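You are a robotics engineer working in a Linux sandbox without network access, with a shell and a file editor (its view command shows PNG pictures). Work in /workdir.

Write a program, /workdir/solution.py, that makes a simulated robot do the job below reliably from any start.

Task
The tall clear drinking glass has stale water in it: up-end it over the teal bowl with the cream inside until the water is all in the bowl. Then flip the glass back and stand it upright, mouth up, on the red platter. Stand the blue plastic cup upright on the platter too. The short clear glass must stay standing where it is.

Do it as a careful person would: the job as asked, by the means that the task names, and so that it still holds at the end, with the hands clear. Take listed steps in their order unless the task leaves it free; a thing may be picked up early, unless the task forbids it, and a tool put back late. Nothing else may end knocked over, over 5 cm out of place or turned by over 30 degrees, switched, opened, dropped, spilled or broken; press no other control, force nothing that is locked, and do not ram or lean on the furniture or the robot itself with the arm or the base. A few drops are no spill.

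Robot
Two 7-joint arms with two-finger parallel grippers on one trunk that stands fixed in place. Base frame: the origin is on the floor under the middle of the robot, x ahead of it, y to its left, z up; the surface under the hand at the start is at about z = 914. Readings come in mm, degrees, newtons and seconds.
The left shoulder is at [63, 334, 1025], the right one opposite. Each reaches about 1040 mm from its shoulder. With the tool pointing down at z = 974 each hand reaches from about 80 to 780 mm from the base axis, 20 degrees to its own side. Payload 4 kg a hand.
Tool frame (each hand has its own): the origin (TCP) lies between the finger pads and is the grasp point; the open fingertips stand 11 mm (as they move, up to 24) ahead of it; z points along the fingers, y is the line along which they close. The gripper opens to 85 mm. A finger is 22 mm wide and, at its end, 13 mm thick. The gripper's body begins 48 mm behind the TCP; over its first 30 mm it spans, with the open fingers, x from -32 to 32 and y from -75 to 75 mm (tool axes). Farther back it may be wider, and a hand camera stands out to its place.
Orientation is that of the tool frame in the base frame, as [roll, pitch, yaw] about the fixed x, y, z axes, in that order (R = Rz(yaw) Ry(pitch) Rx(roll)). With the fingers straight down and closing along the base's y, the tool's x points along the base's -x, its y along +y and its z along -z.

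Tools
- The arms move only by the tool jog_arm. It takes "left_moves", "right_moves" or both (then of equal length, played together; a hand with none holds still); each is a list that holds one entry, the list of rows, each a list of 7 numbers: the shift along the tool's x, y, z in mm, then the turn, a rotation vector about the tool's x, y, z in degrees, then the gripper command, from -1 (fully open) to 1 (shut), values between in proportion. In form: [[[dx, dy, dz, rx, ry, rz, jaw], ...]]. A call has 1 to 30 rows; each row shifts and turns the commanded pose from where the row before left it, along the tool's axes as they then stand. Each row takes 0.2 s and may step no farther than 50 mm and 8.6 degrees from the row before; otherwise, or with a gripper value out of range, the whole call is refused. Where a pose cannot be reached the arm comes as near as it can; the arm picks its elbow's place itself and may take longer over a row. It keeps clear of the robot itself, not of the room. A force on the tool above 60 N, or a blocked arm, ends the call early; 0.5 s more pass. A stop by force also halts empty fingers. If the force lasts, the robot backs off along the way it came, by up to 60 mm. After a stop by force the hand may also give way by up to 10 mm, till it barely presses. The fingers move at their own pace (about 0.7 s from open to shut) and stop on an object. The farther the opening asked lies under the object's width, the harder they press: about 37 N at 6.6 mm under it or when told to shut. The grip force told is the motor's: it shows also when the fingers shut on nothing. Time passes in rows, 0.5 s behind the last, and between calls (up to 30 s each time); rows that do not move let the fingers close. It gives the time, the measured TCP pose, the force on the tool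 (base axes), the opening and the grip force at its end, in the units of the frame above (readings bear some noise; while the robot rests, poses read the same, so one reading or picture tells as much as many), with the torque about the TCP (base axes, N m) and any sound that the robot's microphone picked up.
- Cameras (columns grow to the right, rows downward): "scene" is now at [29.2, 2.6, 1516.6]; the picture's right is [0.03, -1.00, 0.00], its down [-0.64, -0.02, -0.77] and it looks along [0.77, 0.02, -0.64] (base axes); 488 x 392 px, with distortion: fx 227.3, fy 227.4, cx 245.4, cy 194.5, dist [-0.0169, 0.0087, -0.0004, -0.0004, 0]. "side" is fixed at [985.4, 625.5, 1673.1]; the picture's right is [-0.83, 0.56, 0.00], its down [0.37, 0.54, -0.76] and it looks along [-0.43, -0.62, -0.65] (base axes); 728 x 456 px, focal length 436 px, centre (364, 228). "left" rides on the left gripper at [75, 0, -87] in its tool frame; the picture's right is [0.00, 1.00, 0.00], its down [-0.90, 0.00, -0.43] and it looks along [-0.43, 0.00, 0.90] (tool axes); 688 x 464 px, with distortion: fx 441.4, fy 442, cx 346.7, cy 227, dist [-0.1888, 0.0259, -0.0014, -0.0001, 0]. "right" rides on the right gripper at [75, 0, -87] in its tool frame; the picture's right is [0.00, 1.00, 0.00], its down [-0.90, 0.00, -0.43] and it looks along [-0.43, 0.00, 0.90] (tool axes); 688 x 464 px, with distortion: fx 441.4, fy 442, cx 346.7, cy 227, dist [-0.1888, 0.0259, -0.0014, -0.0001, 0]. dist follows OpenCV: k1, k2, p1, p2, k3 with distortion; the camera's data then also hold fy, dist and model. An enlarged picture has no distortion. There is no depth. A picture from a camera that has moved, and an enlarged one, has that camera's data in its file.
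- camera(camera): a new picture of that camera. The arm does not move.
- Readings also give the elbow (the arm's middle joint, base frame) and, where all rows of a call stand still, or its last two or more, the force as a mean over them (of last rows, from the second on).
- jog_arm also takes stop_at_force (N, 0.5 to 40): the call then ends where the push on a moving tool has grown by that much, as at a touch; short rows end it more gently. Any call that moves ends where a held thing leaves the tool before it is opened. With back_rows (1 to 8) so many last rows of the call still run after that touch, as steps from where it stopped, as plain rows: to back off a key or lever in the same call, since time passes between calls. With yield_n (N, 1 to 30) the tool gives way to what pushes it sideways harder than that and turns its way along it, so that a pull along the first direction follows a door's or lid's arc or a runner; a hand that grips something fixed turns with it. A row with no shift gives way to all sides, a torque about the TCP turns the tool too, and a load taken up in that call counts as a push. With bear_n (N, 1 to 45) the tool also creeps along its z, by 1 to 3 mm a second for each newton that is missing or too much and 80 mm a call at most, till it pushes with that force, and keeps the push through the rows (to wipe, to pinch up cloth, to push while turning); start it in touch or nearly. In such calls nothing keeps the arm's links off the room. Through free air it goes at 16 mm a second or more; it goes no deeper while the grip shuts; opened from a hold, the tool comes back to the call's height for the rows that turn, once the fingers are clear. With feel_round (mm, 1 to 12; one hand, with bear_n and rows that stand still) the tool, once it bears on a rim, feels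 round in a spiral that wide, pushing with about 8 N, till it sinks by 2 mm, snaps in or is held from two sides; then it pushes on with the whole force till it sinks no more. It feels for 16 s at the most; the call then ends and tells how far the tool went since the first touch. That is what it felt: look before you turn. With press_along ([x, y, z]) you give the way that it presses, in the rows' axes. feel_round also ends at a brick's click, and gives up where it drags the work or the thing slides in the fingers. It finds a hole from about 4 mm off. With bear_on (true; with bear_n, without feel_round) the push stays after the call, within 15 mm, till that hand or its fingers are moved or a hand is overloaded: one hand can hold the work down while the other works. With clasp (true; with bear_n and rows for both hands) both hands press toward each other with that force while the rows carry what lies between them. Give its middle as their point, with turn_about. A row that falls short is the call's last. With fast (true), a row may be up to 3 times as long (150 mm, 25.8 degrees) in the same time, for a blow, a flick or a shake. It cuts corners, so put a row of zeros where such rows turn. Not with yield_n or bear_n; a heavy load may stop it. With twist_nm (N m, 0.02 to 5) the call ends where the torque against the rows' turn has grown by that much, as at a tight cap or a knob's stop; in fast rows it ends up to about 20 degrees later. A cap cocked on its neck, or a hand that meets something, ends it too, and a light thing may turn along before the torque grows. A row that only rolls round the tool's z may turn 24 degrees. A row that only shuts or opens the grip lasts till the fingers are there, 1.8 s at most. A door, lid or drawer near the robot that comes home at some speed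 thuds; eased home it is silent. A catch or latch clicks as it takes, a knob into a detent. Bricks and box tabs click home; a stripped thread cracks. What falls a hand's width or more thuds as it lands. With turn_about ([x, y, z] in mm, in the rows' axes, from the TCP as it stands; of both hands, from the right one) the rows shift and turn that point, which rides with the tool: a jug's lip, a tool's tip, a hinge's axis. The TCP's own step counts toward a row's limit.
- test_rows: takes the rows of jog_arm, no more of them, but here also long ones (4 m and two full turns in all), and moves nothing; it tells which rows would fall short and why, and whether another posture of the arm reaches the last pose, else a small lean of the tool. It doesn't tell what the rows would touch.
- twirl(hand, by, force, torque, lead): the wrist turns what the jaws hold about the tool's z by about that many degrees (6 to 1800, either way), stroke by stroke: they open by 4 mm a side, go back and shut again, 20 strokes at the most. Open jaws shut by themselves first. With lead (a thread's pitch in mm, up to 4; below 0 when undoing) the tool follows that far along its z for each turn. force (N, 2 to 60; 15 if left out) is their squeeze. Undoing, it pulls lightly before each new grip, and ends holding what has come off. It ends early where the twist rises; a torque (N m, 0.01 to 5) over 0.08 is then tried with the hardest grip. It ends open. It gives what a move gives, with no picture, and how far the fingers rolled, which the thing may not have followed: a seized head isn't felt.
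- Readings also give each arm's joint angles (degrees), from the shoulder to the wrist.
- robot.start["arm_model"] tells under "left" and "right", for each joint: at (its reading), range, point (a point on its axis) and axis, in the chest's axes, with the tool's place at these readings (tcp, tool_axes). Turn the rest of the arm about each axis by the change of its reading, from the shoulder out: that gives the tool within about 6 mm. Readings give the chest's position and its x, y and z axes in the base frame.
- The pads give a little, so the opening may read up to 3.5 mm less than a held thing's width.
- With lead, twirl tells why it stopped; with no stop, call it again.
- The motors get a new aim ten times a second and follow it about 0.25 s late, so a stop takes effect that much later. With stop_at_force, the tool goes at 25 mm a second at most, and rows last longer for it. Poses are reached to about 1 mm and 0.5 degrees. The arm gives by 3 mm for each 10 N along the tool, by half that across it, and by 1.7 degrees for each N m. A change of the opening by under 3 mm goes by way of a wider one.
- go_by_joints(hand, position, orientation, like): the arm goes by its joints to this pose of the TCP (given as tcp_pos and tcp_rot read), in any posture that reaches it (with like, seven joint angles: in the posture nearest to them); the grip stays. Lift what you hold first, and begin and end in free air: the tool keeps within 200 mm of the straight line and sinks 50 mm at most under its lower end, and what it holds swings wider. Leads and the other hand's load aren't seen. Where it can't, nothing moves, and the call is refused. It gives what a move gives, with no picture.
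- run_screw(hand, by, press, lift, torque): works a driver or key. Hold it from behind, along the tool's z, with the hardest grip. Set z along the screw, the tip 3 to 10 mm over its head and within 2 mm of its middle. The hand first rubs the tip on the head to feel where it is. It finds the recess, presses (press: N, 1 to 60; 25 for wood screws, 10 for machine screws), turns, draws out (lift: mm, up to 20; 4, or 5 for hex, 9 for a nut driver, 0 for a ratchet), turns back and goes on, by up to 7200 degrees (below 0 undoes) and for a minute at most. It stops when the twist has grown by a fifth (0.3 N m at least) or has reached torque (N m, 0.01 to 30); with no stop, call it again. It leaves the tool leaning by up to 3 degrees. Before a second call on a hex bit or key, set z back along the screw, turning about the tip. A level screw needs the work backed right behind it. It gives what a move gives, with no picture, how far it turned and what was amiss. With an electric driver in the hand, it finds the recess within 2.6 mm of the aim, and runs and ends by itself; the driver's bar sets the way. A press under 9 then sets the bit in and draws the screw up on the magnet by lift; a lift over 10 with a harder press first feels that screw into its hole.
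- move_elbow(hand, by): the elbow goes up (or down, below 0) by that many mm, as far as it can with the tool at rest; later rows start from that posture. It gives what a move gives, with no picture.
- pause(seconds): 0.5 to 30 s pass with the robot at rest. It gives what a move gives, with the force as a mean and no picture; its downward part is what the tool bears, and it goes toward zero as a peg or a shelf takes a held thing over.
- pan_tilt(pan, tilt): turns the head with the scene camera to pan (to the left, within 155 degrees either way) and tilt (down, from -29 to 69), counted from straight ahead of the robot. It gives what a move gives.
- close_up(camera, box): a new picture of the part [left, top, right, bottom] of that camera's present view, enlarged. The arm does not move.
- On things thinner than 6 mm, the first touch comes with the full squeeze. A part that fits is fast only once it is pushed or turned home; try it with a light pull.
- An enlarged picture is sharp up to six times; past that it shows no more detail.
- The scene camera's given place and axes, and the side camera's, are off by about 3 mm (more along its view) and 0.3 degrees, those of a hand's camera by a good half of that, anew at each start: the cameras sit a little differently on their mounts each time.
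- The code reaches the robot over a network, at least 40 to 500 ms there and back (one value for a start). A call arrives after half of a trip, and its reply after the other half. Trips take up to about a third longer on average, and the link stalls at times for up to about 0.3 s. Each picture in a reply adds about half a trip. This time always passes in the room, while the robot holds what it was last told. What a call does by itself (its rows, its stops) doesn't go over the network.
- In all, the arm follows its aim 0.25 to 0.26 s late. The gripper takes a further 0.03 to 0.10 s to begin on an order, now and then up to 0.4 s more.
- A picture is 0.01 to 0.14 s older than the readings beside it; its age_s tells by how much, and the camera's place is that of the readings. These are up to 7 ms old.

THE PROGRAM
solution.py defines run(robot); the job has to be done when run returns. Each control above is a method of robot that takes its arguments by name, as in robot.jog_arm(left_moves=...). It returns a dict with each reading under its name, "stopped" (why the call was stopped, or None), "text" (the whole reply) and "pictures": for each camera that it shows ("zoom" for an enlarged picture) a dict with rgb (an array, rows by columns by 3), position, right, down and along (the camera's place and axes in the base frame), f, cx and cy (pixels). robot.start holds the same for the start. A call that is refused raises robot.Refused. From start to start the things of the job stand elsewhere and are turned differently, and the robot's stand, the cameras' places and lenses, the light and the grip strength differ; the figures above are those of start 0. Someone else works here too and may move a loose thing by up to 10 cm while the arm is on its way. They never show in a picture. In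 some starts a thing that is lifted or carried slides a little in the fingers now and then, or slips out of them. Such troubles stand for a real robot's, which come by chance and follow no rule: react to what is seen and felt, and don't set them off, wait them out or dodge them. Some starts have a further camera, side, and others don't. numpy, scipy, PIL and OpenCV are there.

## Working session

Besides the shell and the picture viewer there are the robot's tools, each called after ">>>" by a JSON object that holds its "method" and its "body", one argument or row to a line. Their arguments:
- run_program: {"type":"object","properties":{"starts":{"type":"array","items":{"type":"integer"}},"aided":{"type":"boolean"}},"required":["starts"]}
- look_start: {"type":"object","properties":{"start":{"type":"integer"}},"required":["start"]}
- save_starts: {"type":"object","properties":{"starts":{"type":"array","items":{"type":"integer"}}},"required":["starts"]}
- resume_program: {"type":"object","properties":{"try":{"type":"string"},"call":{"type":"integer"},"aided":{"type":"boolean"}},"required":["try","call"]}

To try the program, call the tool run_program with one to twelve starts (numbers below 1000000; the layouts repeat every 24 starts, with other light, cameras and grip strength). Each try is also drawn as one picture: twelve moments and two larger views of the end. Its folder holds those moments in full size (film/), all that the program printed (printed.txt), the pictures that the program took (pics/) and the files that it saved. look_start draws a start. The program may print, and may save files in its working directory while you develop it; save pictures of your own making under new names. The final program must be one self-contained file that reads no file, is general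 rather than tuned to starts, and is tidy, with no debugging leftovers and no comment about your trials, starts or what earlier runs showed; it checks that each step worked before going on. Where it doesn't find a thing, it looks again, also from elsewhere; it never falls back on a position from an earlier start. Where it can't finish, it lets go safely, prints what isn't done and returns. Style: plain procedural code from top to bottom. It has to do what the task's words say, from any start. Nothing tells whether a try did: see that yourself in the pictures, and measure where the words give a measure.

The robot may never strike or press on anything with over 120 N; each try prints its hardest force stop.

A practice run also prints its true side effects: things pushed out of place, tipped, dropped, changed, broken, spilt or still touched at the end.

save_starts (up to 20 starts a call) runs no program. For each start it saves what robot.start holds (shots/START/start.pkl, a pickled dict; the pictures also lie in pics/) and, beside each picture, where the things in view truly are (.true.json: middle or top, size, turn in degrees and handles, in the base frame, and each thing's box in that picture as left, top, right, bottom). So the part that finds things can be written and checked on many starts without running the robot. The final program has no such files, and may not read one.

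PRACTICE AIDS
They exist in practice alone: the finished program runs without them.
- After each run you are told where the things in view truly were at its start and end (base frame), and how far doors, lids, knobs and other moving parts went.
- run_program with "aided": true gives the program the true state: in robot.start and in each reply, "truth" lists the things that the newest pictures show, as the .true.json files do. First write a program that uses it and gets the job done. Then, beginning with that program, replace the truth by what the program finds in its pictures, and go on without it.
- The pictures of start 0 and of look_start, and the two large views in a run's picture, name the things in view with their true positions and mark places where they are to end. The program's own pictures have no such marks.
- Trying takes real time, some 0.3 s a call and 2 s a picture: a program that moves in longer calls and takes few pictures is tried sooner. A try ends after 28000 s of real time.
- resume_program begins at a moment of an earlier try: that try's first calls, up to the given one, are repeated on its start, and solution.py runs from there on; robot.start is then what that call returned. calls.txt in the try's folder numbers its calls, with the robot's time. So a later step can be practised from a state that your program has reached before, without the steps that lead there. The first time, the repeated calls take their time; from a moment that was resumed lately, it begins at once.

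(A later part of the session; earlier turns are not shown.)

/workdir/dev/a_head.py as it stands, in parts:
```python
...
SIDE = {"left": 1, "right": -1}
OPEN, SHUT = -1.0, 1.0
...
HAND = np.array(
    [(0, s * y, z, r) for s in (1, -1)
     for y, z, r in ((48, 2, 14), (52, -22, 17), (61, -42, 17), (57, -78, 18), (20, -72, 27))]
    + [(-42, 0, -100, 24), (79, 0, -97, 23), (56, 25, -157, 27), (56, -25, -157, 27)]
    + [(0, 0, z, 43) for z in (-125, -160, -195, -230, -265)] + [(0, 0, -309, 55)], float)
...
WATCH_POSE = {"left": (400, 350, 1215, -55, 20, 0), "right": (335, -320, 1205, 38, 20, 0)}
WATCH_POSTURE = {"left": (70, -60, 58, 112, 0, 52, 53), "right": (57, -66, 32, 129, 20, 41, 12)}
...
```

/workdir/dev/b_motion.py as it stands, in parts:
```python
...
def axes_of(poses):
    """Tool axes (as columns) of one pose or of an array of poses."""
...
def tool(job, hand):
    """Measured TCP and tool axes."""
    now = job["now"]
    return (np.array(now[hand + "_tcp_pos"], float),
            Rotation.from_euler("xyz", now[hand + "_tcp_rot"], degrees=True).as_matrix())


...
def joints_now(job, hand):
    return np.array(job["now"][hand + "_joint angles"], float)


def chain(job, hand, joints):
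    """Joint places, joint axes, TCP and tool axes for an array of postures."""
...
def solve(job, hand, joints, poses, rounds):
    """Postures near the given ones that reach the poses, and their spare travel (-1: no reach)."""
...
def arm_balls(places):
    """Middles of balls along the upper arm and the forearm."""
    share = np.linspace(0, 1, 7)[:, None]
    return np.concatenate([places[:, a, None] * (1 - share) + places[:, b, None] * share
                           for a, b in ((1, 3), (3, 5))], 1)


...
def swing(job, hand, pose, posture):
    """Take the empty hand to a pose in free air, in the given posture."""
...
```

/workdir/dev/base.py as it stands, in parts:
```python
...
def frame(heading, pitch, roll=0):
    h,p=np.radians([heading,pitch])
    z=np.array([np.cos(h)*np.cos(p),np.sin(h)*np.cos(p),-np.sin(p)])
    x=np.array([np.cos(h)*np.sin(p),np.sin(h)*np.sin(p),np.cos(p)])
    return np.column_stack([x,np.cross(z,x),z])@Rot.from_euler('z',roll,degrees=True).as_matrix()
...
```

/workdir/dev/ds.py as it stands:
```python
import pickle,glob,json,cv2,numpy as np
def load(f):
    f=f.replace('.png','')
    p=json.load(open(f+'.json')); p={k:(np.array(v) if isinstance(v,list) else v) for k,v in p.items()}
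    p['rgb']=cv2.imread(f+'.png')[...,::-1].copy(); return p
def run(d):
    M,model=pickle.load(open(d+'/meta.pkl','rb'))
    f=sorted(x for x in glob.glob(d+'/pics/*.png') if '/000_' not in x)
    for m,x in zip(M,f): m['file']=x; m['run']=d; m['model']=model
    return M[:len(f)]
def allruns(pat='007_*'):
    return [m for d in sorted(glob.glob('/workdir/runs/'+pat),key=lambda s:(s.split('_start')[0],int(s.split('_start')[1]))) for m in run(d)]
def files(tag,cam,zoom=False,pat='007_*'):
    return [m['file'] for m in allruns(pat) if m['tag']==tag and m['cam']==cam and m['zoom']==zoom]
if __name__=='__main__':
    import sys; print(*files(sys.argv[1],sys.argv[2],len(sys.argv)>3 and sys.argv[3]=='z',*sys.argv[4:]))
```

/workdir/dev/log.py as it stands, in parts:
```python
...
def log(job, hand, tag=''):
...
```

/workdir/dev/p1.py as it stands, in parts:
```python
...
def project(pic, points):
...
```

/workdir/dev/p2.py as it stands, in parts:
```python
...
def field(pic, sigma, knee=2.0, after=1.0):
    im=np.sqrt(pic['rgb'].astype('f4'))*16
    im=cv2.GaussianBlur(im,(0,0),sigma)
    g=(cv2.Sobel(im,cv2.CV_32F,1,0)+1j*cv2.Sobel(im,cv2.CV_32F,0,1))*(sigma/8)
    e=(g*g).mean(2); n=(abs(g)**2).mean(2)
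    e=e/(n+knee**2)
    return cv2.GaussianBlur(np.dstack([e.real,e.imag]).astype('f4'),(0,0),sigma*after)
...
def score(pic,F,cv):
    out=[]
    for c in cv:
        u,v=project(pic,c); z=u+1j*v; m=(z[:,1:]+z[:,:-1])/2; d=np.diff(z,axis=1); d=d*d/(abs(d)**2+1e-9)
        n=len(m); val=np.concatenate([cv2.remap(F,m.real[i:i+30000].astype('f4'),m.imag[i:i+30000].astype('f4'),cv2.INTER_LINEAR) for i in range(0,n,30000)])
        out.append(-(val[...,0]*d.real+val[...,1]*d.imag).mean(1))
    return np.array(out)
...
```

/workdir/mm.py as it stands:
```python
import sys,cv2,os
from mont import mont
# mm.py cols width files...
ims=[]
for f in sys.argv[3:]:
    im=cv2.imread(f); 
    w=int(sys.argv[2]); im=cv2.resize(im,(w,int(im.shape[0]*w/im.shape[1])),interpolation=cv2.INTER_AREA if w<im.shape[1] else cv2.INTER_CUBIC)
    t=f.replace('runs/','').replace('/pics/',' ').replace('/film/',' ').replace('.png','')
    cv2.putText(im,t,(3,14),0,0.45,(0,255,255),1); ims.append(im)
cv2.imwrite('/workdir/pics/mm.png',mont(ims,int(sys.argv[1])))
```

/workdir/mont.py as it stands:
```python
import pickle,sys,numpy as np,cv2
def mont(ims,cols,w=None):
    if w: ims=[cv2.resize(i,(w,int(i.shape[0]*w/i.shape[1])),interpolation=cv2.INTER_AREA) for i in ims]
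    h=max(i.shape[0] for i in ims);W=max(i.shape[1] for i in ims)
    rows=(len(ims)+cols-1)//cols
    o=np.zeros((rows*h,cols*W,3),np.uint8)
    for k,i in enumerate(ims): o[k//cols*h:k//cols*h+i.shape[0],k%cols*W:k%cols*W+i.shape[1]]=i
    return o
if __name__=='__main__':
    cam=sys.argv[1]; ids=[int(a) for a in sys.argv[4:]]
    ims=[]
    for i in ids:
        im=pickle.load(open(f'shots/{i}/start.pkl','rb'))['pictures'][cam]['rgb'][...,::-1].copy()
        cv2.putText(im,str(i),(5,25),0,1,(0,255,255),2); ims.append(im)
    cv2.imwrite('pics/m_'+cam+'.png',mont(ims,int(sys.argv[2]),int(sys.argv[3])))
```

```bash
cd /workdir; cat > dev/p3.py <<'E'
from p2 import *
from scipy.optimize import minimize
M=ds.allruns()
for name,x0,mm in (('platter',[165,141,945,0,0],2.5),('bowl',[67,64,972,0,0],1.2),('cup',[36,36,1013,0,0],0.8),('glass',[33.5,33.5,1033,0,0],.8),('short glass',[35.5,35.5,998,0,0],.8)):
    V=[]
    for m in M:
        if m['cam']!='scene' and (m['tag'] in ('survey',) or m['tag']=='hover '+name or (name=='platter' and m['tag']=='hover glass' and m['cam']=='right')):
            pic=ds.load(m['file']); t=m['truth'][name]; at=np.array(t['centre'])
            u,v=project(pic,at); H,W=pic['rgb'].shape[:2]
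            if not(30<u<W-30 and 30<v<H-30): continue
            px=pic['f']/np.linalg.norm(at-pic['position']); F=field(pic,max(.7,mm*px),3); pic['rgb']=None
            V.append((pic,F,at,t['yaw']))
    def f(x):
        s=0
        for pic,F,at,yaw in V:
            a=np.linspace(0,2*np.pi,49); p=(x[0]*np.cos(a)+x[3]+1j*(x[1]*np.sin(a)+x[4]))*np.exp(1j*np.radians(yaw))
            s+=score(pic,F,[np.stack([at[0]+p.real,at[1]+p.imag,x[2]+0*a],-1)[None]])[0,0]
        return -s/len(V)
    r=minimize(f,x0,method='Nelder-Mead',options=dict(initial_simplex=np.array(x0)+np.vstack([np.zeros(5),np.eye(5)*2*mm]),xatol=.1,fatol=1e-4,maxfev=300))
    print(name,len(V),r.x,-r.fun)
E
cd dev; time python3 p3.py; cat ../runs/007_start0/pics/007_zoom.json | head -c 700; python3 -c "
import cv2,glob
for f in sorted(glob.glob('/workdir/runs/007_start0/pics/0[01]*.png')): print(f[-14:],cv2.imread(f).shape)"
```

```text
platter 37 [165.43 146.08 949.52  -0.38   0.17] 0.7173791578602896
bowl 48 [ 68.46  68.34 972.42  -0.12  -0.05] 0.7948306805787931
cup 72 [  36.02   36.09 1014.91   -0.11    0.12] 0.6560040562740977
glass 74 [  32.9    32.42 1034.36    0.52   -0.05] 0.5554585709965972
short glass 48 [ 34.98  35.37 999.87   0.41  -0.28] 0.3812655237672003
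{"position": [369.3, 396.4, 1316.3], "right": [-0.82, -0.5723, 0.001], "down": [-0.4085, 0.5841, -0.7014], "along": [0.4008, -0.5756, -0.7127], "f": 978.2, "cx": -127.7, "cy": 382.3, "age_s": 0.025}s/000_left.png (464, 688, 3)
/000_right.png (464, 688, 3)
/000_scene.png (392, 488, 3)
s/000_side.png (456, 728, 3)
s/005_zoom.png (392, 488, 3)
s/006_left.png (464, 688, 3)
s/007_zoom.png (459, 688, 3)
s/008_zoom.png (459, 688, 3)
/009_right.png (464, 688, 3)
s/010_zoom.png (459, 688, 3)
s/011_zoom.png (459, 688, 3)
/015_right.png (464, 688, 3)
s/016_left.png (464, 688, 3)
s/017_zoom.png (392, 488, 3)
real	0m36.227s
user	0m32.839s
sys	0m2.859s
```

```bash
cd /workdir; cat > dev/k4.py <<'E'
import pickle,json,glob,time,sys
exec(open('/workdir/dev/a_head.py').read()); exec(open('/workdir/dev/b_motion.py').read()); exec(open('/workdir/dev/log.py').read())
class R: pass
def mk(i):
    s=pickle.load(open(f'/workdir/shots/{i}/start.pkl','rb')); r=R(); r.start=s
    return {'robot':r,'now':dict(s),'things':{},'held':None,'poured':False}
def balls(job,hand,Q):
    places,_,tcp,axes=chain(job,hand,Q)
    b=tcp[:,None]+np.einsum('nij,kj->nki',axes,HAND[:,:3])
    a=arm_balls(places)
    return np.concatenate([b,a],1),np.concatenate([HAND[:,3],np.full(a.shape[1],50)]),tcp
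def cab(b,r):
    x,y,z=np.moveaxis(b,-1,0)
    d=np.stack([(745-(x-y))/2**.5,(87-(x+y))/2**.5,1416-z],-1)
    return (np.linalg.norm(np.maximum(d,0),axis=-1)-r).min(-1)
if __name__=='__main__':
    job=mk(2); print(job['robot'].start['arm_model']['right']['range'])
    Q=np.linspace(WATCH_POSTURE['right'],[-39,13,-25,104,116,-85,-64],11); b,r,tcp=balls(job,'right',Q); print(tcp.round().tolist(),cab(b,r))
    for hand,pose,seed in (('right',(380,-320,1200,45,20,0),(-50,0,-10,110,-60,85,110)),('right',(370,-320,1190,45,24,0),(-50,0,-10,110,-60,85,110)),('right',(370,-320,1190,45,24,0),(-20,0,-40,110,-60,85,110)),('left',(400,350,1215,-55,20,0),(-50,0,10,110,60,85,60))):
        q,sp=solve(job,hand,np.array([seed],float),np.array([pose],float),60); print(hand,pose,q,sp,chain(job,hand,q)[0][0,3])
        out=[]
        for i in range(40):
            j=mk(i); Q=np.linspace(joints_now(j,hand),q[0],21); b,r,tcp=balls(j,hand,Q)
            out.append([cab(b,r).min(),(b[...,2]-r)[:,:len(HAND)].min(),np.linalg.norm(tcp-np.linspace(tcp[0],tcp[-1],21),axis=1).max(),*j['now'][hand+'_tcp_pos'],*j['now'][hand+'_joint angles']])
        out=np.array(out); print(out.min(0)); print(out.max(0))
E
python3 dev/k4.py
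```

```text
[[-175.0, 175.0], [-126.0, 126.0], [-175.0, 175.0], [2.0, 145.0], [-175.0, 175.0], [-117.0, 117.0], [-175.0, 175.0]]
[[333.0, -317.0, 1205.0], [372.0, -346.0, 1287.0], [393.0, -344.0, 1368.0], [410.0, -309.0, 1429.0], [433.0, -252.0, 1457.0], [462.0, -191.0, 1447.0], [491.0, -141.0, 1405.0], [508.0, -113.0, 1343.0], [506.0, -107.0, 1279.0], [484.0, -123.0, 1226.0], [445.0, -157.0, 1193.0]] [148.7 109.9  44.   -0.8  -5.   17.8  26.6  33.4  46.4  58.2  89.3]
right (380, -320, 1200, 45, 20, 0) [[-60.2  -7.8  -0.1 123.4 -65.5  94.1 119.2]] [21.6] [  27.  -283.4 1441.7]
[ -51.9 1141.    50.7  318.2 -200.8 1222.8   21.7   -1.5  -16.    57.4    0.   106.   140.5]
[  10.3 1158.9   69.1  368.6  -74.5 1257.5   44.6   14.1   17.6   74.5    2.6  113.2  153.1]
right (370, -320, 1190, 45, 24, 0) [[-60.2  -9.5   0.  122.8 -62.   93.4 117.4]] [22.2] [  20.7 -272.5 1439.8]
[ -46.8 1140.4   48.5  318.2 -200.8 1222.8   21.7   -1.5  -16.    57.4    0.   106.   140.5]
[  14.4 1156.9   60.8  368.6  -74.5 1257.5   44.6   14.1   17.6   74.5    2.6  113.2  153.1]
right (370, -320, 1190, 45, 24, 0) [[-56.5  -9.6   3.1 122.9 -61.8  92.7 117. ]] [22.1] [  17.  -274.8 1439.7]
[ -46.9 1140.    47.7  318.2 -200.8 1222.8   21.7   -1.5  -16.    57.4    0.   106.   140.5]
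[  14.3 1156.2   60.3  368.6  -74.5 1257.5   44.6   14.1   17.6   74.5    2.6  113.2  153.1]
left (400, 350, 1215, -55, 20, 0) [[-41.    2.7  16.2 110.7 -63.1 101.3 120.1]] [15.7] [  72.4  348.1 1445. ]
[ 268.9 1148.6   50.1  323.4   81.  1222.8   21.2    0.   -14.2   58.2   -0.1  106.1  139.8]
[ 378.7 1165.9   66.2  367.5  192.3 1258.4   38.1   13.6    3.4   74.     2.5  113.3  152.6]
```

```bash
cd /workdir; cat > dev/k5.py <<'E'
exec(open('/workdir/dev/k4.py').read().split("if __name__")[0])
for mid in ((300,-260,1200,45,55,-65),(290,-250,1180,45,55,-65),(310,-230,1190,45,45,-50)):
    out=[]
    for i in range(40):
        j=mk(i); q0=joints_now(j,'right'); q,sp=solve(j,'right',q0[None],np.array([mid],float),60)
        Q=np.vstack([np.linspace(q0,q[0],15),np.linspace(q[0],[-60,-9,0,123,-62,93,117],15)]); b,r,tcp=balls(j,'right',Q); c=cab(b,r)
        out.append([c[0],c[:15].min(),c[15:].min(),(b[...,2]-r)[:,:len(HAND)].min(),sp[0],*q[0]])
    out=np.array(out); print(mid); print(out.min(0)); print(out.max(0))
E
python3 dev/k5.py
cat dev/a_head.py dev/b_motion.py dev/log.py > solution.py; cat >> solution.py <<'E'
import time
from scipy.spatial.transform import Slerp
def keyrows(job,hand,poses):
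    tcp,axes=tool(job,hand); poses=np.array(poses,float)
    P=np.vstack([tcp,poses[:,:3]]); A=np.concatenate([[axes],axes_of(poses)])
    sh=np.einsum("nji,nj->ni", A[:-1], np.diff(P, axis=0)); tu=Rotation.from_matrix(A[:-1].transpose(0, 2, 1) @ A[1:]).as_rotvec(degrees=True)
    return np.column_stack([sh,tu,-np.ones(len(sh))]).tolist()
def run(robot):
    job={'robot':robot,'now':robot.start,'things':{},'held':None,'poured':False,'aim':{h:np.zeros(6) for h in SIDE},'jaw':{h:OPEN for h in SIDE}}
    swing(job,'left',WATCH_POSE['left'],WATCH_POSTURE['left'])
    swing(job,'right',(300,-250,1190,45,50,-60),joints_now(job,'right'))
    swing(job,'right',(370,-320,1190,45,24,0),(-60,-9,0,123,-62,93,117))
    for cam,box in (('right',[0,0,688,464]),('left',[0,0,688,464]),('left',[150,40,640,300])):
        r=robot.close_up(camera=cam,box=box); p=r['pictures']['zoom']; print(r['t'] if 't' in r else list(r),{k:v for k,v in p.items() if k!='rgb'},p['rgb'].shape)
        robot.camera(camera=cam)
    base=[(445,-160,1095,82,24,0),(452,-103,1000,82,24,0),(452,-103,1120,82,24,0),(570,-200,1120,60,24,0)]
    for extra in ([(570,-200,1060,60,24,r) for r in (45,90)]+[(590,-200,1106,60,8,135),(600,-200,1106,60,-8,178)],[(570,-200,1060,60,24,-r) for r in (45,90)]+[(590,-200,1106,60,8,-135),(600,-200,1106,60,-8,-178)],[(950,300,1006,60,24,0)],[(800,100,1006,-20,24,0)]):
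        t=time.time(); r=robot.test_rows(right_moves=[keyrows(job,'right',base+extra)]); print(round(time.time()-t,2),{k:v for k,v in r.items() if k not in('pictures','truth')})
    job['now']=robot.pause(seconds=0.5); print(job['now']['t'])
    print(robot.start['pictures']['right'].keys(), [k for k in robot.start])
E
```

```text
(300, -260, 1200, 45, 55, -65)
[ 104.9   78.6  124.7 1128.1   35.9   -6.1  -30.7    8.5  106.9  -26.1   74.4  104.5]
[ 158.5   86.7  125.1 1139.4   38.    25.1  -26.7   19.4  107.2  -11.9   81.1  124.1]
(290, -250, 1180, 45, 55, -65)
[ 104.9   86.3  124.7 1115.7   33.3   -4.9  -32.5    7.4  111.5  -25.8   71.2  102.7]
[ 158.5   93.2  125.1 1126.9   33.5   25.4  -28.9   17.3  111.7  -11.5   77.9  123.1]
(310, -230, 1190, 45, 45, -50)
[ 104.9   80.3  124.7 1122.5   28.5   -8.8  -33.8    8.3  116.4  -36.4   62.5   96.8]
[ 158.5   86.8  125.1 1137.9   28.6   20.3  -30.    17.7  116.5  -21.5   72.7  116.5]
```

>>> {"method": "run_program", "body": {
  "starts": [2]
}}

```text
start 2: the program ran to its end; ended at 18 s after 14 calls; force stops 0; side effects: none; picture: runs/008_start2/film.png
truly, at the start (base frame, mm): water glass middle [453.0, -99.0, 974.0], turned -135.0 degrees; soup bowl middle [595.0, -182.0, 944.0], turned 156.0 degrees; red platter middle [779.0, 132.0, 933.0], turned -136.0 degrees; plastic cup middle [523.0, -16.0, 964.0], turned 178.0 degrees; short glass middle [778.0, -156.0, 957.0], turned -135.0 degrees
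truly, at the end (base frame, mm): water glass middle [453.0, -99.0, 974.0], turned -135.0 degrees; soup bowl middle [595.0, -182.0, 944.0], turned 156.0 degrees; red platter middle [779.0, 132.0, 933.0], turned -136.0 degrees; plastic cup middle [523.0, -16.0, 964.0], turned 178.0 degrees; short glass middle [778.0, -156.0, 957.0], turned -135.0 degrees
4  72 113] F[0.2 0.2 0.5] o85.2 g0.1 
  12.5 run:swing r [ 370.2 -319.6 1190.2   45.1   24.    -0.2] q[-57 -10   3 123 -62  93 117] F[-0.1 -0.5 -0.5] o85.2 g0.0 
['stopped', 'text', '0.77 times; it has an f, cx and cy of its own', 'pictures'] {'position': array([ 334.7, -353.1, 1294.1]), 'right': array([ 0.7, -0.7,  0. ]), 'down': array([-0.5, -0.5, -0.6]), 'along': array([ 0.5,  0.5, -0.8]), 'f': 339.7, 'cx': 347.7, 'cy': 221.1, 'age_s': 0.039} (459, 688, 3)
['stopped', 'text', '0.77 times; it has an f, cx and cy of its own', 'pictures'] {'position': array([ 368.4,  396.6, 1316.3]), 'right': array([-0.8, -0.6,  0. ]), 'down': array([-0.4,  0.6, -0.7]), 'along': array([ 0.4, -0.6, -0.7]), 'f': 339.7, 'cx': 347.7, 'cy': 221.1, 'age_s': 0.046} (459, 688, 3)
['stopped', 'text', '1.24 times; it has an f, cx and cy of its own', 'pictures'] {'position': array([ 368.4,  396.6, 1316.3]), 'right': array([-0.8, -0.6,  0. ]), 'down': array([-0.4,  0.6, -0.7]), 'along': array([ 0.4, -0.6, -0.7]), 'f': 548.6, 'cx': 264.7, 'cy': 312.8, 'age_s': 0.031} (459, 688, 3)
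0.99 {'stopped': None, 'text': 'every row is in reach', 'every row is in reach': ''}
1.6 {'stopped': None, 'text': 'right hand would fall short: row 8 (row 8: joint 7 at its end (1 is at the shoulder); short by 2.0 mm and 11.0 degrees; another posture of the arm reaches the last pose)', 'right hand would fall short': 'row 8 (row 8: joint 7 at its end (1 is at the shoulder); short by 2.0 mm and 11.0 degrees; another posture of the arm reaches the last pose)'}
1.65 {'stopped': None, 'text': 'right hand would fall short: row 5 (row 5: joint 4 at its end (1 is at the shoulder); short by 137.0 mm and 0.0 degrees; no clear posture reaches the last pose from here)', 'right hand would fall short': 'row 5 (row 5: joint 4 at its end (1 is at the shoulder); short by 137.0 mm and 0.0 degrees; no clear posture reaches the last pose from here)'}
0.79 {'stopped': None, 'text': 'every row is in reach', 'every row is in reach': ''}
17.8
dict_keys(['position', 'right', 'down', 'along', 'f', 'cx', 'cy', 'fy', 'dist', 'model', 'age_s', 'rgb']) ['stopped', 'text', 't', 'left_tcp_pos', 'left_tcp_rot', 'left_contact_force', 'left_ft_torque', 'left_opening', 'left_grip_force', 'left_joint angles', 'left_elbow', 'right_tcp_pos', 'right_tcp_rot', 'right_contact_force', 'right_ft_torque', 'right_opening', 'right_grip_force', 'right_joint angles', 'right_elbow', 'chest position', 'chest axes', 'head pan, tilt', 'pictures', 'arm_model']
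```

```bash
cd /workdir; mkdir -p v2; cat > v2/a_head.py <<'E'
"""Empty the tall glass into the bowl, then stand it and the blue cup on the platter.

The right hand does the work. The left hand and the head watch it with their cameras.
Lengths are in mm and angles in degrees, in the base frame. A pose is
[x, y, z, heading, pitch, roll]: the TCP, the way the fingers point (pitch counts
downward) and the turn about them, with the hand's camera on top at roll 0.
"""
import itertools

import cv2
import numpy as np
from scipy.spatial.transform import Rotation, Slerp

COUNTER = 914.0
WORK_MIDDLE, WORK_REACH = np.array([620.0, -50.0, COUNTER]), 390.0
NUDGE_REACH = 125.0

# Radius at the foot, radius at the rim and height of each thing.
SHAPE = {
    "platter": (100.0, 165.0, 35.5),
    "bowl": (35.0, 68.5, 58.5),
    "cup": (28.5, 36.0, 100.0),
    "glass": (28.0, 33.0, 120.0),
    "short glass": (30.0, 35.0, 85.5),
}
PLATTER_OVAL, PLATTER_FLAT, PLATTER_FLOOR = 0.885, 90.0, COUNTER + 6

# Hue, its tolerance, least saturation and least value (OpenCV's scales), and the share of the wall that shows it.
COLOUR = {
    "platter": (1, 7, 140, 70, 0.7),
    "bowl": (86, 16, 80, 16, 0.2),
    "cup": (110, 11, 105, 22, 0.8),
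}

GRIP = {"glass": {"height": 86.0, "ahead": 4.0, "pitch": 24.0},
        "cup": {"height": 76.0, "ahead": 4.0, "pitch": 35.0}}
OPEN, SHUT = -1.0, 1.0

# The hand and wrist as balls [x, y, z, radius] in the tool frame.
HAND = np.array(
    [(0, s * y, z, r) for s in (1, -1)
     for y, z, r in ((48, 2, 14), (52, -22, 17), (61, -42, 17), (57, -78, 18), (20, -72, 27))]
    + [(-42, 0, -100, 24), (79, 0, -97, 23), (56, 25, -157, 27), (56, -25, -157, 27)]
    + [(0, 0, z, 43) for z in (-125, -160, -195, -230, -265)] + [(0, 0, -309, 55)], float)
SHOULDER, ARM_LENGTH = np.array([63.0, -334.0, 1025.0]), 730.0

# Where the hands wait and watch, and the arms' postures there.
STATION = {"left": np.array([400.0, 350, 1215, -55, 20, 0]), "right": np.array([370.0, -320, 1190, 45, 24, 0])}
POSTURE = {"left": (70, -60, 58, 112, 0, 52, 53), "right": (-60, -9, 0, 123, -62, 93, 117)}
UNDER_CUPBOARD = np.array([300.0, -250, 1190, 45, 50, -60])
TRAVEL_HEIGHT = COUNTER + 200


class Setback(Exception):
    """A step went wrong."""


E
cat > v2/b_pose.py <<'E'
# ---------------------------------------------------------------- poses

def axes_of(poses):
    """Tool axes (as columns) of one pose or of an array of poses."""
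    h, p, r = np.moveaxis(np.radians(np.asarray(poses, float)[..., 3:]), -1, 0)
    z = np.stack([np.cos(h) * np.cos(p), np.sin(h) * np.cos(p), -np.sin(p)], -1)
    up = np.stack([np.cos(h) * np.sin(p), np.sin(h) * np.sin(p), np.cos(p)], -1)
    x = up * np.cos(r)[..., None] + np.cross(z, up) * np.sin(r)[..., None]
    return np.stack([x, np.cross(z, x), z], -1)


def tool(readings, hand="right"):
    """Measured TCP and tool axes."""
    return (np.array(readings[hand + "_tcp_pos"], float),
            Rotation.from_euler("xyz", readings[hand + "_tcp_rot"], degrees=True).as_matrix())


def pose_now(job):
    """Measured pose of the right hand."""
    tcp, axes = tool(job["now"])
    heading, pitch = np.arctan2(axes[1, 2], axes[0, 2]), -np.arcsin(axes[2, 2])
    return np.array([*tcp, *np.degrees([heading, pitch, np.arctan2(-axes[2, 1], axes[2, 0])])])


def shifted(pose, back=0.0, up=0.0):
    """The pose drawn back (level, against its heading) and raised."""
    h = np.radians(pose[3])
    return pose + [-back * np.cos(h), -back * np.sin(h), up, 0, 0, 0]


def at_height(pose, z):
    return shifted(pose, up=z - pose[2])


def apart(a, b):
    """Level distance between places."""
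    return np.linalg.norm(a[..., :2] - b[..., :2], axis=-1)


E
cat > v2/c_see.py <<'E'
# ---------------------------------------------------------------- seeing

def project(view, points):
    """Pixel places of points, as complex numbers."""
    ray = points - view["position"]
    depth = np.maximum(ray @ view["along"], 1)
    return view["cx"] + 1j * view["cy"] + view["f"] * (ray @ view["right"] + 1j * (ray @ view["down"])) / depth


def sample(image, pixels):
    """Values of the image at these pixels, zero outside it."""
    rows = np.clip(pixels.imag + 1.5, 0, image.shape[0] + 1).astype(int)
    columns = np.clip(pixels.real + 1.5, 0, image.shape[1] + 1).astype(int)
    return np.pad(image, 1)[rows, columns]


def carried(view, turn, shift):
    """The view with its camera turned about the origin and then shifted."""
    moved = {key: turn @ view[key] for key in ("position", "right", "down", "along")}
    return {**view, **moved, "position": moved["position"] + shift}


def prepared(picture, camera):
    """The picture with a mask for each coloured thing."""
    hue, saturation, value = cv2.split(cv2.cvtColor(cv2.blur(picture["rgb"], (3, 3)), cv2.COLOR_RGB2HSV))
    masks = {name: (np.abs((hue.astype(int) - aim + 90) % 180 - 90) <= span) & (saturation > pale) & (value > dark)
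             for name, (aim, span, pale, dark, _) in COLOUR.items()}
    return {**picture, "masks": masks, "error": 0.02 if camera == "scene" else 0.011}


def take_view(job, camera, middle, reach):
    """An enlarged picture of the space round a place, or None if the camera faces elsewhere."""
    start = job["robot"].start
    whole = start["pictures"][camera]
    if camera in STATION:
        (tcp, axes), (first_tcp, first_axes) = tool(job["now"], camera), tool(start, camera)
        whole = carried(whole, axes @ first_axes.T, tcp - axes @ first_axes.T @ first_tcp)
    ring = reach * np.exp(1j * np.radians(np.arange(0, 360, 30)))
    pixels = project(whole, middle + [(p.real, p.imag, z) for p in ring for z in (0, 130)])
    height, width = whole["rgb"].shape[:2]
    left, right = np.clip([pixels.real.min(), pixels.real.max()], 0.06 * width, 0.94 * width)
    top, bottom = np.clip([pixels.imag.min(), pixels.imag.max()], 0.03 * height, 0.97 * height)
    if min(right - left, bottom - top) < 30:
        return None
    reply = job["robot"].close_up(camera=camera, box=[int(left), int(top), int(right), int(bottom)])
    return prepared(reply["pictures"]["zoom"], camera)


def edge_field(view, name, distance):
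    """Edges at the scale of the thing's outline: strength up to 1, at twice the angle of their normal."""
    blur = max(0.7, SHAPE[name][1] / 34 * view["f"] / distance)
    image = cv2.GaussianBlur(16 * np.sqrt(view["rgb"].astype(np.float32)), (0, 0), blur)
    slope = (cv2.Sobel(image, -1, 1, 0) + 1j * cv2.Sobel(image, -1, 0, 1)) * (blur / 8)
    edges = (slope ** 2).mean(2) / ((np.abs(slope) ** 2).mean(2) + 4)
    if name not in COLOUR:
        edges *= cv2.GaussianBlur(view["masks"]["cup"].astype(np.float32), (0, 0), 2 * blur) < 0.1
    return cv2.GaussianBlur(edges.real, (0, 0), blur) + 1j * cv2.GaussianBlur(edges.imag, (0, 0), blur)


def on_wall(name, feet, angles, shares, turn=0.0):
    """Points on the wall of the thing standing at each foot, by angle round it and share of its height."""
    foot, rim, height = SHAPE[name]
    oval = PLATTER_OVAL if name == "platter" else 1.0
    angles, shares = np.broadcast_arrays(angles - turn, shares)
    level = (foot + (rim - foot) * shares) * (np.cos(angles) + 1j * oval * np.sin(angles)) * np.exp(1j * turn)
    return feet[:, None] + np.stack([level.real, level.imag, height * shares], -1).astype(np.float32)


def along_edges(view, edges, lines):
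    """How well each line of points lies along edges of the picture, up to 1."""
    pixels = project(view, lines)
    way = np.diff(pixels) ** 2
    return -(sample(edges, (pixels[:, 1:] + pixels[:, :-1]) / 2) * way.conj() / (np.abs(way) + 1e-6)).real.mean(1)


def match(view, edges, name, feet):
    """How well the picture shows the thing standing upright at each foot, up to 1."""
    foot, rim, height = SHAPE[name]
    round_it = np.linspace(0, 2 * np.pi, 33)
    score = np.ones(len(feet))
    if name in COLOUR:
        wall = project(view, on_wall(name, feet, round_it[:-1:2], np.tile([0.55, 0.8], 8)))
        score = np.minimum(1, sample(view["masks"][name], wall).mean(1) / COLOUR[name][4])
    likely = score > 0.3
    feet = feet[likely]
    turns = np.radians(np.arange(0, 180, 15)) if name == "platter" else [0.0]
    fit = np.max([along_edges(view, edges, on_wall(name, feet, round_it, 1.0, turn)) for turn in turns], 0)
    if height > rim:
        eye = view["position"] - feet
        facing = np.arctan2(eye[:, 1:2], eye[:, :1])
        flank = np.arccos(np.clip((foot + (rim - foot) * eye[:, 2] / height) / np.hypot(*eye[:, :2].T), -1, 1))
        sides = [on_wall(name, feet, facing + way * flank[:, None], np.linspace(0.05, 0.9, 7)) for way in (1, -1)]
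        fit = 0.6 * fit + 0.2 * sum(along_edges(view, edges, side) for side in sides)
    score[likely] *= fit
    return score * likely


def feet_round(job, name, middle, reach, step):
    """A square grid of places where the thing could stand."""
    ticks = np.arange(-reach, reach + step / 2, step)
    x, y = np.meshgrid(middle[0] + ticks, middle[1] + ticks)
    feet = np.column_stack([x.ravel(), y.ravel(), np.full(x.size, COUNTER)])
    if name in GRIP and "platter" in job["at"]:
        feet[apart(feet, job["at"]["platter"]) < SHAPE["platter"][0] + 15, 2] = PLATTER_FLOOR
    return feet


def locate(job, name, views, middle, reach):
    """Where the views agree that the thing stands, and how far off that may be. None if they don't show it."""
    step = SHAPE[name][1] / 11
    feet = feet_round(job, name, middle, reach, step)
    sightings, support = [], np.zeros(len(feet))
    for view in views:
        distance = np.linalg.norm(middle + [0, 0, SHAPE[name][2]] - view["position"])
        edges = edge_field(view, name, distance)
        score = match(view, edges, name, feet)
        span = 2 * int(view["error"] * distance / step + 0.5) + 1
        widened = cv2.dilate(score.reshape(int(np.sqrt(len(feet))), -1), np.ones((span, span))).ravel()
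        support += np.maximum(0.9 * widened + 0.1 * score - 0.25, 0)
        sightings.append((view, edges, score))
    DEBUG.append((support.max(), support[apart(feet, feet[support.argmax()]) > 45].max(), [s[apart(feet, feet[support.argmax()]) < 20].max() for _, _, s in sightings]))
    if support.max() < 0.1 + 0.08 * len(views):
        return None
    best = feet[support.argmax()]
    found = []
    for view, edges, score in sightings:
        score = score * (apart(feet, best) < 18 + step)
        if score.max() > 0.38:
            close = feet_round(job, name, feet[score.argmax()], step, step / 5)
            place = close[match(view, edges, name, close).argmax()]
            found.append((place, view["error"] * np.linalg.norm(place + [0, 0, SHAPE[name][2]] - view["position"])))
    return min(found, key=lambda sighting: sighting[1], default=None)


def measure_hold(name, view, tcp, axes):
    """How the thing sits between the fingers, how far it is off their middle, and how clearly the view shows it."""
    usual, top = GRIP[name], SHAPE[name][2]
    edges = edge_field(view, name, 140)
    feet = np.array(list(itertools.product(np.arange(-14, 24, 1.5), np.arange(-7.5, 8, 1.5),
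                                           -np.arange(usual["height"] - 24, top + 10, 2))))
    fits = []
    for pitch in usual["pitch"] + np.arange(-24, 25, 3):
        turn = axes_of([0, 0, 0, 0, pitch, 0]) @ axes.T
        score = along_edges(carried(view, turn, -turn @ tcp), edges,
                            on_wall(name, feet, np.linspace(0, 2 * np.pi, 33), 1.0))
        fits.append((score.max() - 0.002 * abs(pitch - usual["pitch"]), pitch, *feet[score.argmax()]))
    clearness, pitch, ahead, aside, depth = max(fits)
    return {"height": -depth, "ahead": ahead, "pitch": pitch}, aside, clearness


E
cat > v2/t_see.py <<'E'
import sys,time; sys.path.insert(0,'/workdir/dev'); import ds
for f in ('a_head','b_pose','c_see'): exec(open(f'/workdir/v2/{f}.py').read())
np.set_printoptions(precision=2, suppress=True, linewidth=220)
DEBUG=[]
def load(m):
    p=ds.load(m['file'])
    if 'dist' in p:
        K=np.array([[p['f'],0,p['cx']],[0,p['fy'],p['cy']],[0,0,1]]); K2=K.copy(); K2[0,0]=K2[1,1]=p['f']*0.92
        p['rgb']=cv2.undistort(p['rgb'],K,p['dist'],None,K2); p['f']=K2[0,0]
    return prepared(p,m['cam'])
def foot(t): return np.array([*t['centre'][:2],t['foot_top_z'][0]])
def groups(pat):
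    G=[]
    for m in ds.allruns(pat):
        if m['zoom'] and m['cam']!='scene' and pat.startswith('007'): continue
        if G and G[-1][0]['tag']==m['tag'] and G[-1][0]['run']==m['run'] and m['cam'] not in [x['cam'] for x in G[-1]]: G[-1].append(m)
        else: G.append([m])
    return G
if __name__=='__main__':
  tags=sys.argv[1].split(','); rng=np.random.default_rng(0)
  for tag in tags:
    R={}
    t0=time.time(); n=0
    for g in groups('007_*'):
        if g[0]['tag']!=tag: continue
        views=[load(m) for m in g]; tr=g[-1]['truth']; job={'at':{'platter':foot(tr['platter'])}}; n+=1
        for name in SHAPE:
            if name==g[0]['held'] or tr[name].get('tilt',0)>10 or foot(tr[name])[2]<900: continue
            if tag.startswith(('near','left')) and not tag.endswith(' '+name): continue
            at=foot(tr[name])
            if tag in('survey','end'): r=locate(job,name,views,WORK_MIDDLE,WORK_REACH)
            else: r=locate(job,name,views,np.array([*(at[:2]+rng.uniform(-20,20,2)),914]),NUDGE_REACH)
            e=apart(r[0],at) if r else np.nan
            R.setdefault(name,[]).append((e,r[1] if r else np.nan,*DEBUG[-1][:2]))
            if not r or e>max(r[1]*1.2,3): print('   ',g[0]['run'][-11:],tag,name,'err %.1f'%e,r and '%.1f'%r[1],np.array(DEBUG[-1][:2]),np.array(DEBUG[-1][2]),[m['cam'] for m in g])
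    for name,r in R.items():
        r=np.array(r); print(f'{tag:18s} {name:12s} n{len(r)} err {np.nanmedian(r[:,0]):.1f}/{np.nanmax(r[:,0]):.1f} (said {np.nanmedian(r[:,1]):.1f}) support {r[:,2].min():.2f}/{np.median(r[:,2]):.2f} second {np.median(r[:,3]):.2f}/{r[:,3].max():.2f}')
    print('   time per group %.1f'%((time.time()-t0)/n))
E
time python3 v2/t_see.py survey,"hover glass","near glass","over bowl"
```

```text
    /007_start2 survey cup err 9.2 5.6 [1.49 0.  ] [0.85 0.8  0.61] ['scene', 'left', 'right']
    /007_start3 survey platter err 9.9 6.2 [1.29 0.35] [0.73 0.77 0.55] ['scene', 'left', 'right']
survey             platter      n12 err 2.2/9.9 (said 6.6) support 1.21/1.46 second 0.42/0.61
survey             bowl         n12 err 2.5/5.2 (said 5.4) support 1.78/1.96 second 0.02/0.36
survey             cup          n12 err 2.8/9.2 (said 5.5) support 1.32/1.67 second 0.00/0.10
survey             glass        n12 err 2.0/4.0 (said 4.5) support 1.00/1.17 second 0.20/0.31
survey             short glass  n12 err 3.0/5.8 (said 6.7) support 0.53/0.91 second 0.44/0.61
   time per group 6.2
    /007_start1 hover glass cup err 4.5 3.1 [1.6 0. ] [0.74 0.86 0.8 ] ['right', 'left', 'scene']
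    /007_start1 hover glass glass err 3.7 2.2 [0.99 0.04] [0.6  0.56 0.61] ['right', 'left', 'scene']
    /007_start3 hover glass cup err 5.0 3.3 [1.74 0.  ] [0.86 0.83 0.84] ['right', 'left', 'scene']
    /007_start9 hover glass platter err 8.6 5.9 [1.27 0.34] [0.38 0.9  0.74] ['right', 'left', 'scene']
    007_start10 hover glass glass err 3.1 2.2 [1.09 0.03] [0.59 0.58 0.71] ['right', 'left', 'scene']
    007_start12 hover glass glass err 4.0 2.2 [1.18 0.07] [0.73 0.54 0.69] ['right', 'left', 'scene']
hover glass        platter      n13 err 3.4/8.6 (said 5.9) support 0.99/1.30 second 0.38/0.54
hover glass        bowl         n13 err 2.8/6.3 (said 8.1) support 0.61/1.07 second 0.00/0.09
hover glass        cup          n13 err 2.8/5.0 (said 3.3) support 1.12/1.71 second 0.00/0.07
hover glass        glass        n13 err 2.1/4.0 (said 2.2) support 0.99/1.18 second 0.05/0.08
hover glass        short glass  n13 err 2.1/4.4 (said 8.3) support 0.39/0.59 second 0.07/0.25
   time per group 1.6
    /007_start1 near glass glass err 4.8 1.6 [0.39 0.11] [0.64] ['right']
    /007_start2 near glass glass err 3.6 1.6 [0.34 0.13] [0.59] ['right']
near glass         glass        n13 err 2.0/4.8 (said 1.6) support 0.34/0.40 second 0.11/0.15
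   time per group 0.2
    /007_start3 over bowl platter err 8.9 6.2 [0.93 0.39] [0.73 0.72] ['left', 'scene']
over bowl          platter      n12 err 3.2/8.9 (said 6.6) support 0.93/1.10 second 0.37/0.51
over bowl          bowl         n12 err 2.8/6.2 (said 8.1) support 0.61/1.25 second 0.00/0.06
over bowl          cup          n12 err 3.3/5.9 (said 5.8) support 0.74/1.16 second 0.00/0.04
over bowl          short glass  n12 err 1.8/4.5 (said 8.3) support 0.29/0.57 second 0.12/0.23
   time per group 0.8
real	1m49.271s
user	1m38.510s
sys	0m10.997s
```

```bash
cd /workdir; cat > v2/t_hold.py <<'E'
exec(open('/workdir/v2/t_see.py').read().split("if __name__")[0])
pat=sys.argv[1] if len(sys.argv)>1 else '007_*'
rows={}
for m in ds.allruns(pat):
    if m['cam']!='right' or (m['zoom'] and pat.startswith('007')): continue
    tcp,axes=tool(m['now']); s=m['run'].split('start')[1]
    if m['held'] and m['now']['right_opening']>40:
        name=m['held']; t=m['truth'][name]; t0=time.time()
        h,aside,c=measure_hold(name,load(m),tcp,axes); dt=time.time()-t0
        loc=axes.T@(t['centre']-tcp); pitch=pose_now({'now':m['now']})[4] if m['tag']!='upended' else h['pitch']; up=axes_of([0,0,0,0,pitch,0])@loc
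        rows.setdefault(s+' '+name,[]).append(f"{m['tag'][:4]} dh{h['height']-(SHAPE[name][2]/2-up[2]):5.1f} da{h['ahead']-up[0]:5.1f} s{aside:4.1f} dp{h['pitch']-pitch:3.0f} t{t['tilt'] if m['tag']!='upended' else 0} c{c:.2f}")
    elif m['tag'].startswith(('near','hover')):
        name=m['tag'].split()[1]; at=foot(m['truth'][name]); r=locate({'at':{}},name,[load(m)],at+[1,1,0],60)
        if r: 
            e=r[0]-at; hd=np.radians(pose_now({'now':m['now']})[3]); rows.setdefault(s+' '+name,[]).append(f"[{e[0]*np.cos(hd)+e[1]*np.sin(hd):4.1f} {-e[0]*np.sin(hd)+e[1]*np.cos(hd):4.1f}]")
    elif m['held']:
        print('empty',s,m['held'],measure_hold(m['held'],load(m),tcp,axes))
for k,v in rows.items(): print(f'{k:8s}',' |'.join(v))
print(dt)
E
time python3 v2/t_hold.py
```

```text
empty 3 cup ({'height': np.float64(52.0), 'ahead': np.float64(23.5), 'pitch': np.float64(38.0)}, np.float64(7.5), np.float64(0.25798930644416784))
empty 9 glass ({'height': np.float64(86.0), 'ahead': np.float64(5.5), 'pitch': np.float64(39.0)}, np.float64(7.5), np.float64(0.2851016407615683))
0 glass  [ 1.6 -0.4] |[ 1.6 -0.4] |held dh  1.9 da  4.4 s 0.0 dp  3 t1 c0.79 |upen dh -2.0 da -0.3 s 1.5 dp  0 t0 c0.67 |empt dh  2.8 da  4.7 s 0.0 dp  3 t1 c0.62 |over dh -0.5 da  1.7 s 1.5 dp -0 t1 c0.72
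0 cup    [ 1.0  0.7] |[ 1.3  0.1] |held dh -2.6 da  2.0 s 0.0 dp -6 t0 c0.85 |over dh -0.8 da  2.0 s 0.0 dp -3 t0 c0.84
1 glass  [ 4.3 -0.5] |[ 4.3 -0.5] |held dh  3.8 da  6.0 s-1.5 dp  0 t0 c0.73 |upen dh  2.1 da  3.1 s-3.0 dp  0 t0 c0.68 |empt dh  2.1 da  6.6 s 0.0 dp  3 t1 c0.65 |over dh -0.2 da  3.4 s-1.5 dp -3 t0 c0.64
1 cup    [ 3.2  0.6] |[ 2.0  0.0] |held dh  2.8 da  4.1 s 1.5 dp -0 t0 c0.86 |over dh  1.2 da  4.1 s 0.0 dp  0 t0 c0.89
2 glass  [ 1.5  1.0] |[ 2.8 -0.0] |held dh  2.4 da  1.8 s 0.0 dp -3 t1 c0.82 |upen dh  3.8 da  5.9 s-1.5 dp  0 t0 c0.71 |empt dh  1.1 da  1.9 s-1.5 dp -0 t0 c0.64 |over dh  4.7 da  2.9 s 0.0 dp  0 t0 c0.68
2 cup    [ 1.2  0.4] |[ 0.3  0.7] |held dh  1.4 da  1.5 s 0.0 dp  0 t0 c0.87 |over dh  1.3 da  1.3 s-1.5 dp -3 t1 c0.87
3 glass  [-2.0 -0.3] |[-2.0 -1.0] |held dh  3.5 da -1.3 s 0.0 dp -0 t1 c0.76 |upen dh  1.3 da -3.0 s 1.5 dp  0 t0 c0.63 |empt dh -2.6 da -5.5 s-1.5 dp -3 t2 c0.63 |over dh  3.8 da -4.5 s 1.5 dp  3 t3 c0.78
3 cup    [ 1.6 -2.5] |[ 1.0 -3.3] |held dh -1.7 da -3.0 s-3.0 dp-16 t0 c0.69 |over dh -2.3 da -4.4 s-3.0 dp-10 t2 c0.74
5 glass  [-0.8  0.1] |[-0.7 -1.1] |held dh  3.4 da  1.4 s-1.5 dp -0 t0 c0.79 |upen dh  4.0 da  3.4 s 0.0 dp  0 t0 c0.67 |empt dh -0.5 da  0.8 s-1.5 dp  0 t1 c0.64 |over dh -0.4 da  0.7 s-1.5 dp  0 t1 c0.71
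5 cup    [-0.0 -1.4] |[-0.0 -1.4] |held dh  2.9 da  3.1 s-1.5 dp -0 t1 c0.85 |over dh  2.5 da  2.7 s-1.5 dp  0 t0 c0.84
7 glass  [ 0.7 -2.1] |[ 0.7 -2.1] |held dh  3.6 da  4.0 s-3.0 dp  3 t1 c0.77 |upen dh  2.0 da  0.4 s-3.0 dp  0 t0 c0.69 |empt dh  2.0 da  2.3 s-3.0 dp  0 t2 c0.75 |over dh  1.8 da  1.9 s-3.0 dp  3 t1 c0.79
7 cup    [ 3.5 -0.5] |[ 0.2 -1.4] |held dh -0.7 da -1.3 s-3.0 dp-13 t0 c0.75 |over dh -2.5 da -2.3 s-1.5 dp-13 t1 c0.74
8 glass  [-1.4 -2.2] |[-1.4 -0.4] |held dh  3.4 da  1.9 s-1.5 dp  3 t0 c0.73 |upen dh -0.7 da  1.6 s 1.5 dp  0 t0 c0.70 |empt dh  1.6 da  2.0 s-1.5 dp  3 t0 c0.61 |over dh  2.8 da  0.6 s-1.5 dp  0 t0 c0.75
8 cup    [ 3.8 -3.4] |[ 2.5 -2.1] |held dh -4.5 da -2.5 s-1.5 dp-13 t1 c0.72 |over dh -0.6 da  0.5 s-1.5 dp -1 t0 c0.72
9 glass  [-0.4  1.4] |[ 2.7  0.6] |[-1.0  1.9] |[ 2.7  1.2] |held dh -0.3 da  0.4 s 1.5 dp  0 t0 c0.73 |upen dh -4.2 da -0.8 s 0.0 dp  0 t0 c0.75 |empt dh  1.6 da -1.5 s 1.5 dp 12 t9 c0.70 |over dh -3.0 da -8.0 s 0.0 dp  3 t9 c0.75
9 cup    [-1.1 -0.9] |[-1.0 -0.9] |held dh -3.8 da -1.0 s 0.0 dp  0 t1 c0.95 |over dh -1.1 da  0.8 s 0.0 dp  3 t2 c0.93
10 glass [ 1.9  2.9] |[ 1.4  1.6] |held dh  1.9 da  1.3 s 1.5 dp -0 t1 c0.67 |upen dh  1.7 da -0.2 s-1.5 dp  0 t0 c0.66 |empt dh -0.4 da  1.2 s 1.5 dp -0 t1 c0.65 |over dh -1.8 da -1.7 s 0.0 dp -3 t1 c0.75
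11 glass [-0.2 -1.6] |[ 0.4 -1.0] |held dh  4.1 da  3.7 s-1.5 dp  0 t0 c0.81 |upen dh  2.5 da  2.1 s-3.0 dp  0 t0 c0.65 |empt dh  2.2 da  4.7 s-1.5 dp  3 t0 c0.72 |over dh  2.4 da  2.3 s 0.0 dp  0 t1 c0.76
11 cup   [ 1.2 -0.4] |[ 1.0 -1.0] |held dh -1.7 da  0.7 s-1.5 dp-19 t1 c0.74 |over dh -1.4 da -1.8 s 0.0 dp-13 t0 c0.73
12 glass [-3.3  2.4] |[-2.0  2.2] |held dh  0.1 da -3.2 s 1.5 dp  0 t1 c0.78 |upen dh -2.3 da -6.9 s 3.0 dp  0 t0 c0.73 |empt dh -0.1 da -2.7 s 1.5 dp  0 t1 c0.68 |over dh -0.4 da -0.7 s 0.0 dp  3 t1 c0.75
12 cup   [ 0.8  0.2] |[ 1.0 -0.7] |held dh -3.2 da -3.4 s 0.0 dp-13 t1 c0.73 |over dh -4.1 da -4.9 s 0.0 dp-13 t0 c0.75
13 glass [-1.3  1.7] |[-0.7  1.9] |held dh  0.9 da -2.0 s 1.5 dp -3 t0 c0.80 |upen dh  1.0 da  1.1 s 3.0 dp  0 t0 c0.67 |empt dh  5.5 da  2.3 s 0.0 dp  0 t0 c0.66 |over dh  4.9 da  2.0 s 1.5 dp  0 t0 c0.72
13 cup   [-0.8  1.2] |[-1.3  0.8] |held dh  1.4 da -0.2 s 0.0 dp -3 t1 c0.90 |over dh  2.2 da -0.4 s 0.0 dp -3 t1 c0.89
0.7732837200164795
real	1m31.016s
user	1m27.794s
sys	0m3.551s
```

```bash
cd /workdir; python3 - <<'E'
import sys; sys.path.insert(0,'/workdir/dev')
import ds,os
fs=[]
for s in (0,7,13):
    for tag in ('near cup','held cup','over platter cup','above cup'):
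        fs.append(ds.files(tag,'right',pat=f'007_start{s}')[-1])
fs[4:8]=[ 'runs/008_start2/pics/'+f for f in sorted(os.listdir('runs/008_start2/pics')) if f.endswith('png') and not f.startswith('000')][:4]
os.system('cd /workdir; python3 mm.py 4 500 '+' '.join(f.replace('/workdir/','') for f in fs))
E
```

```text
(no output)
```

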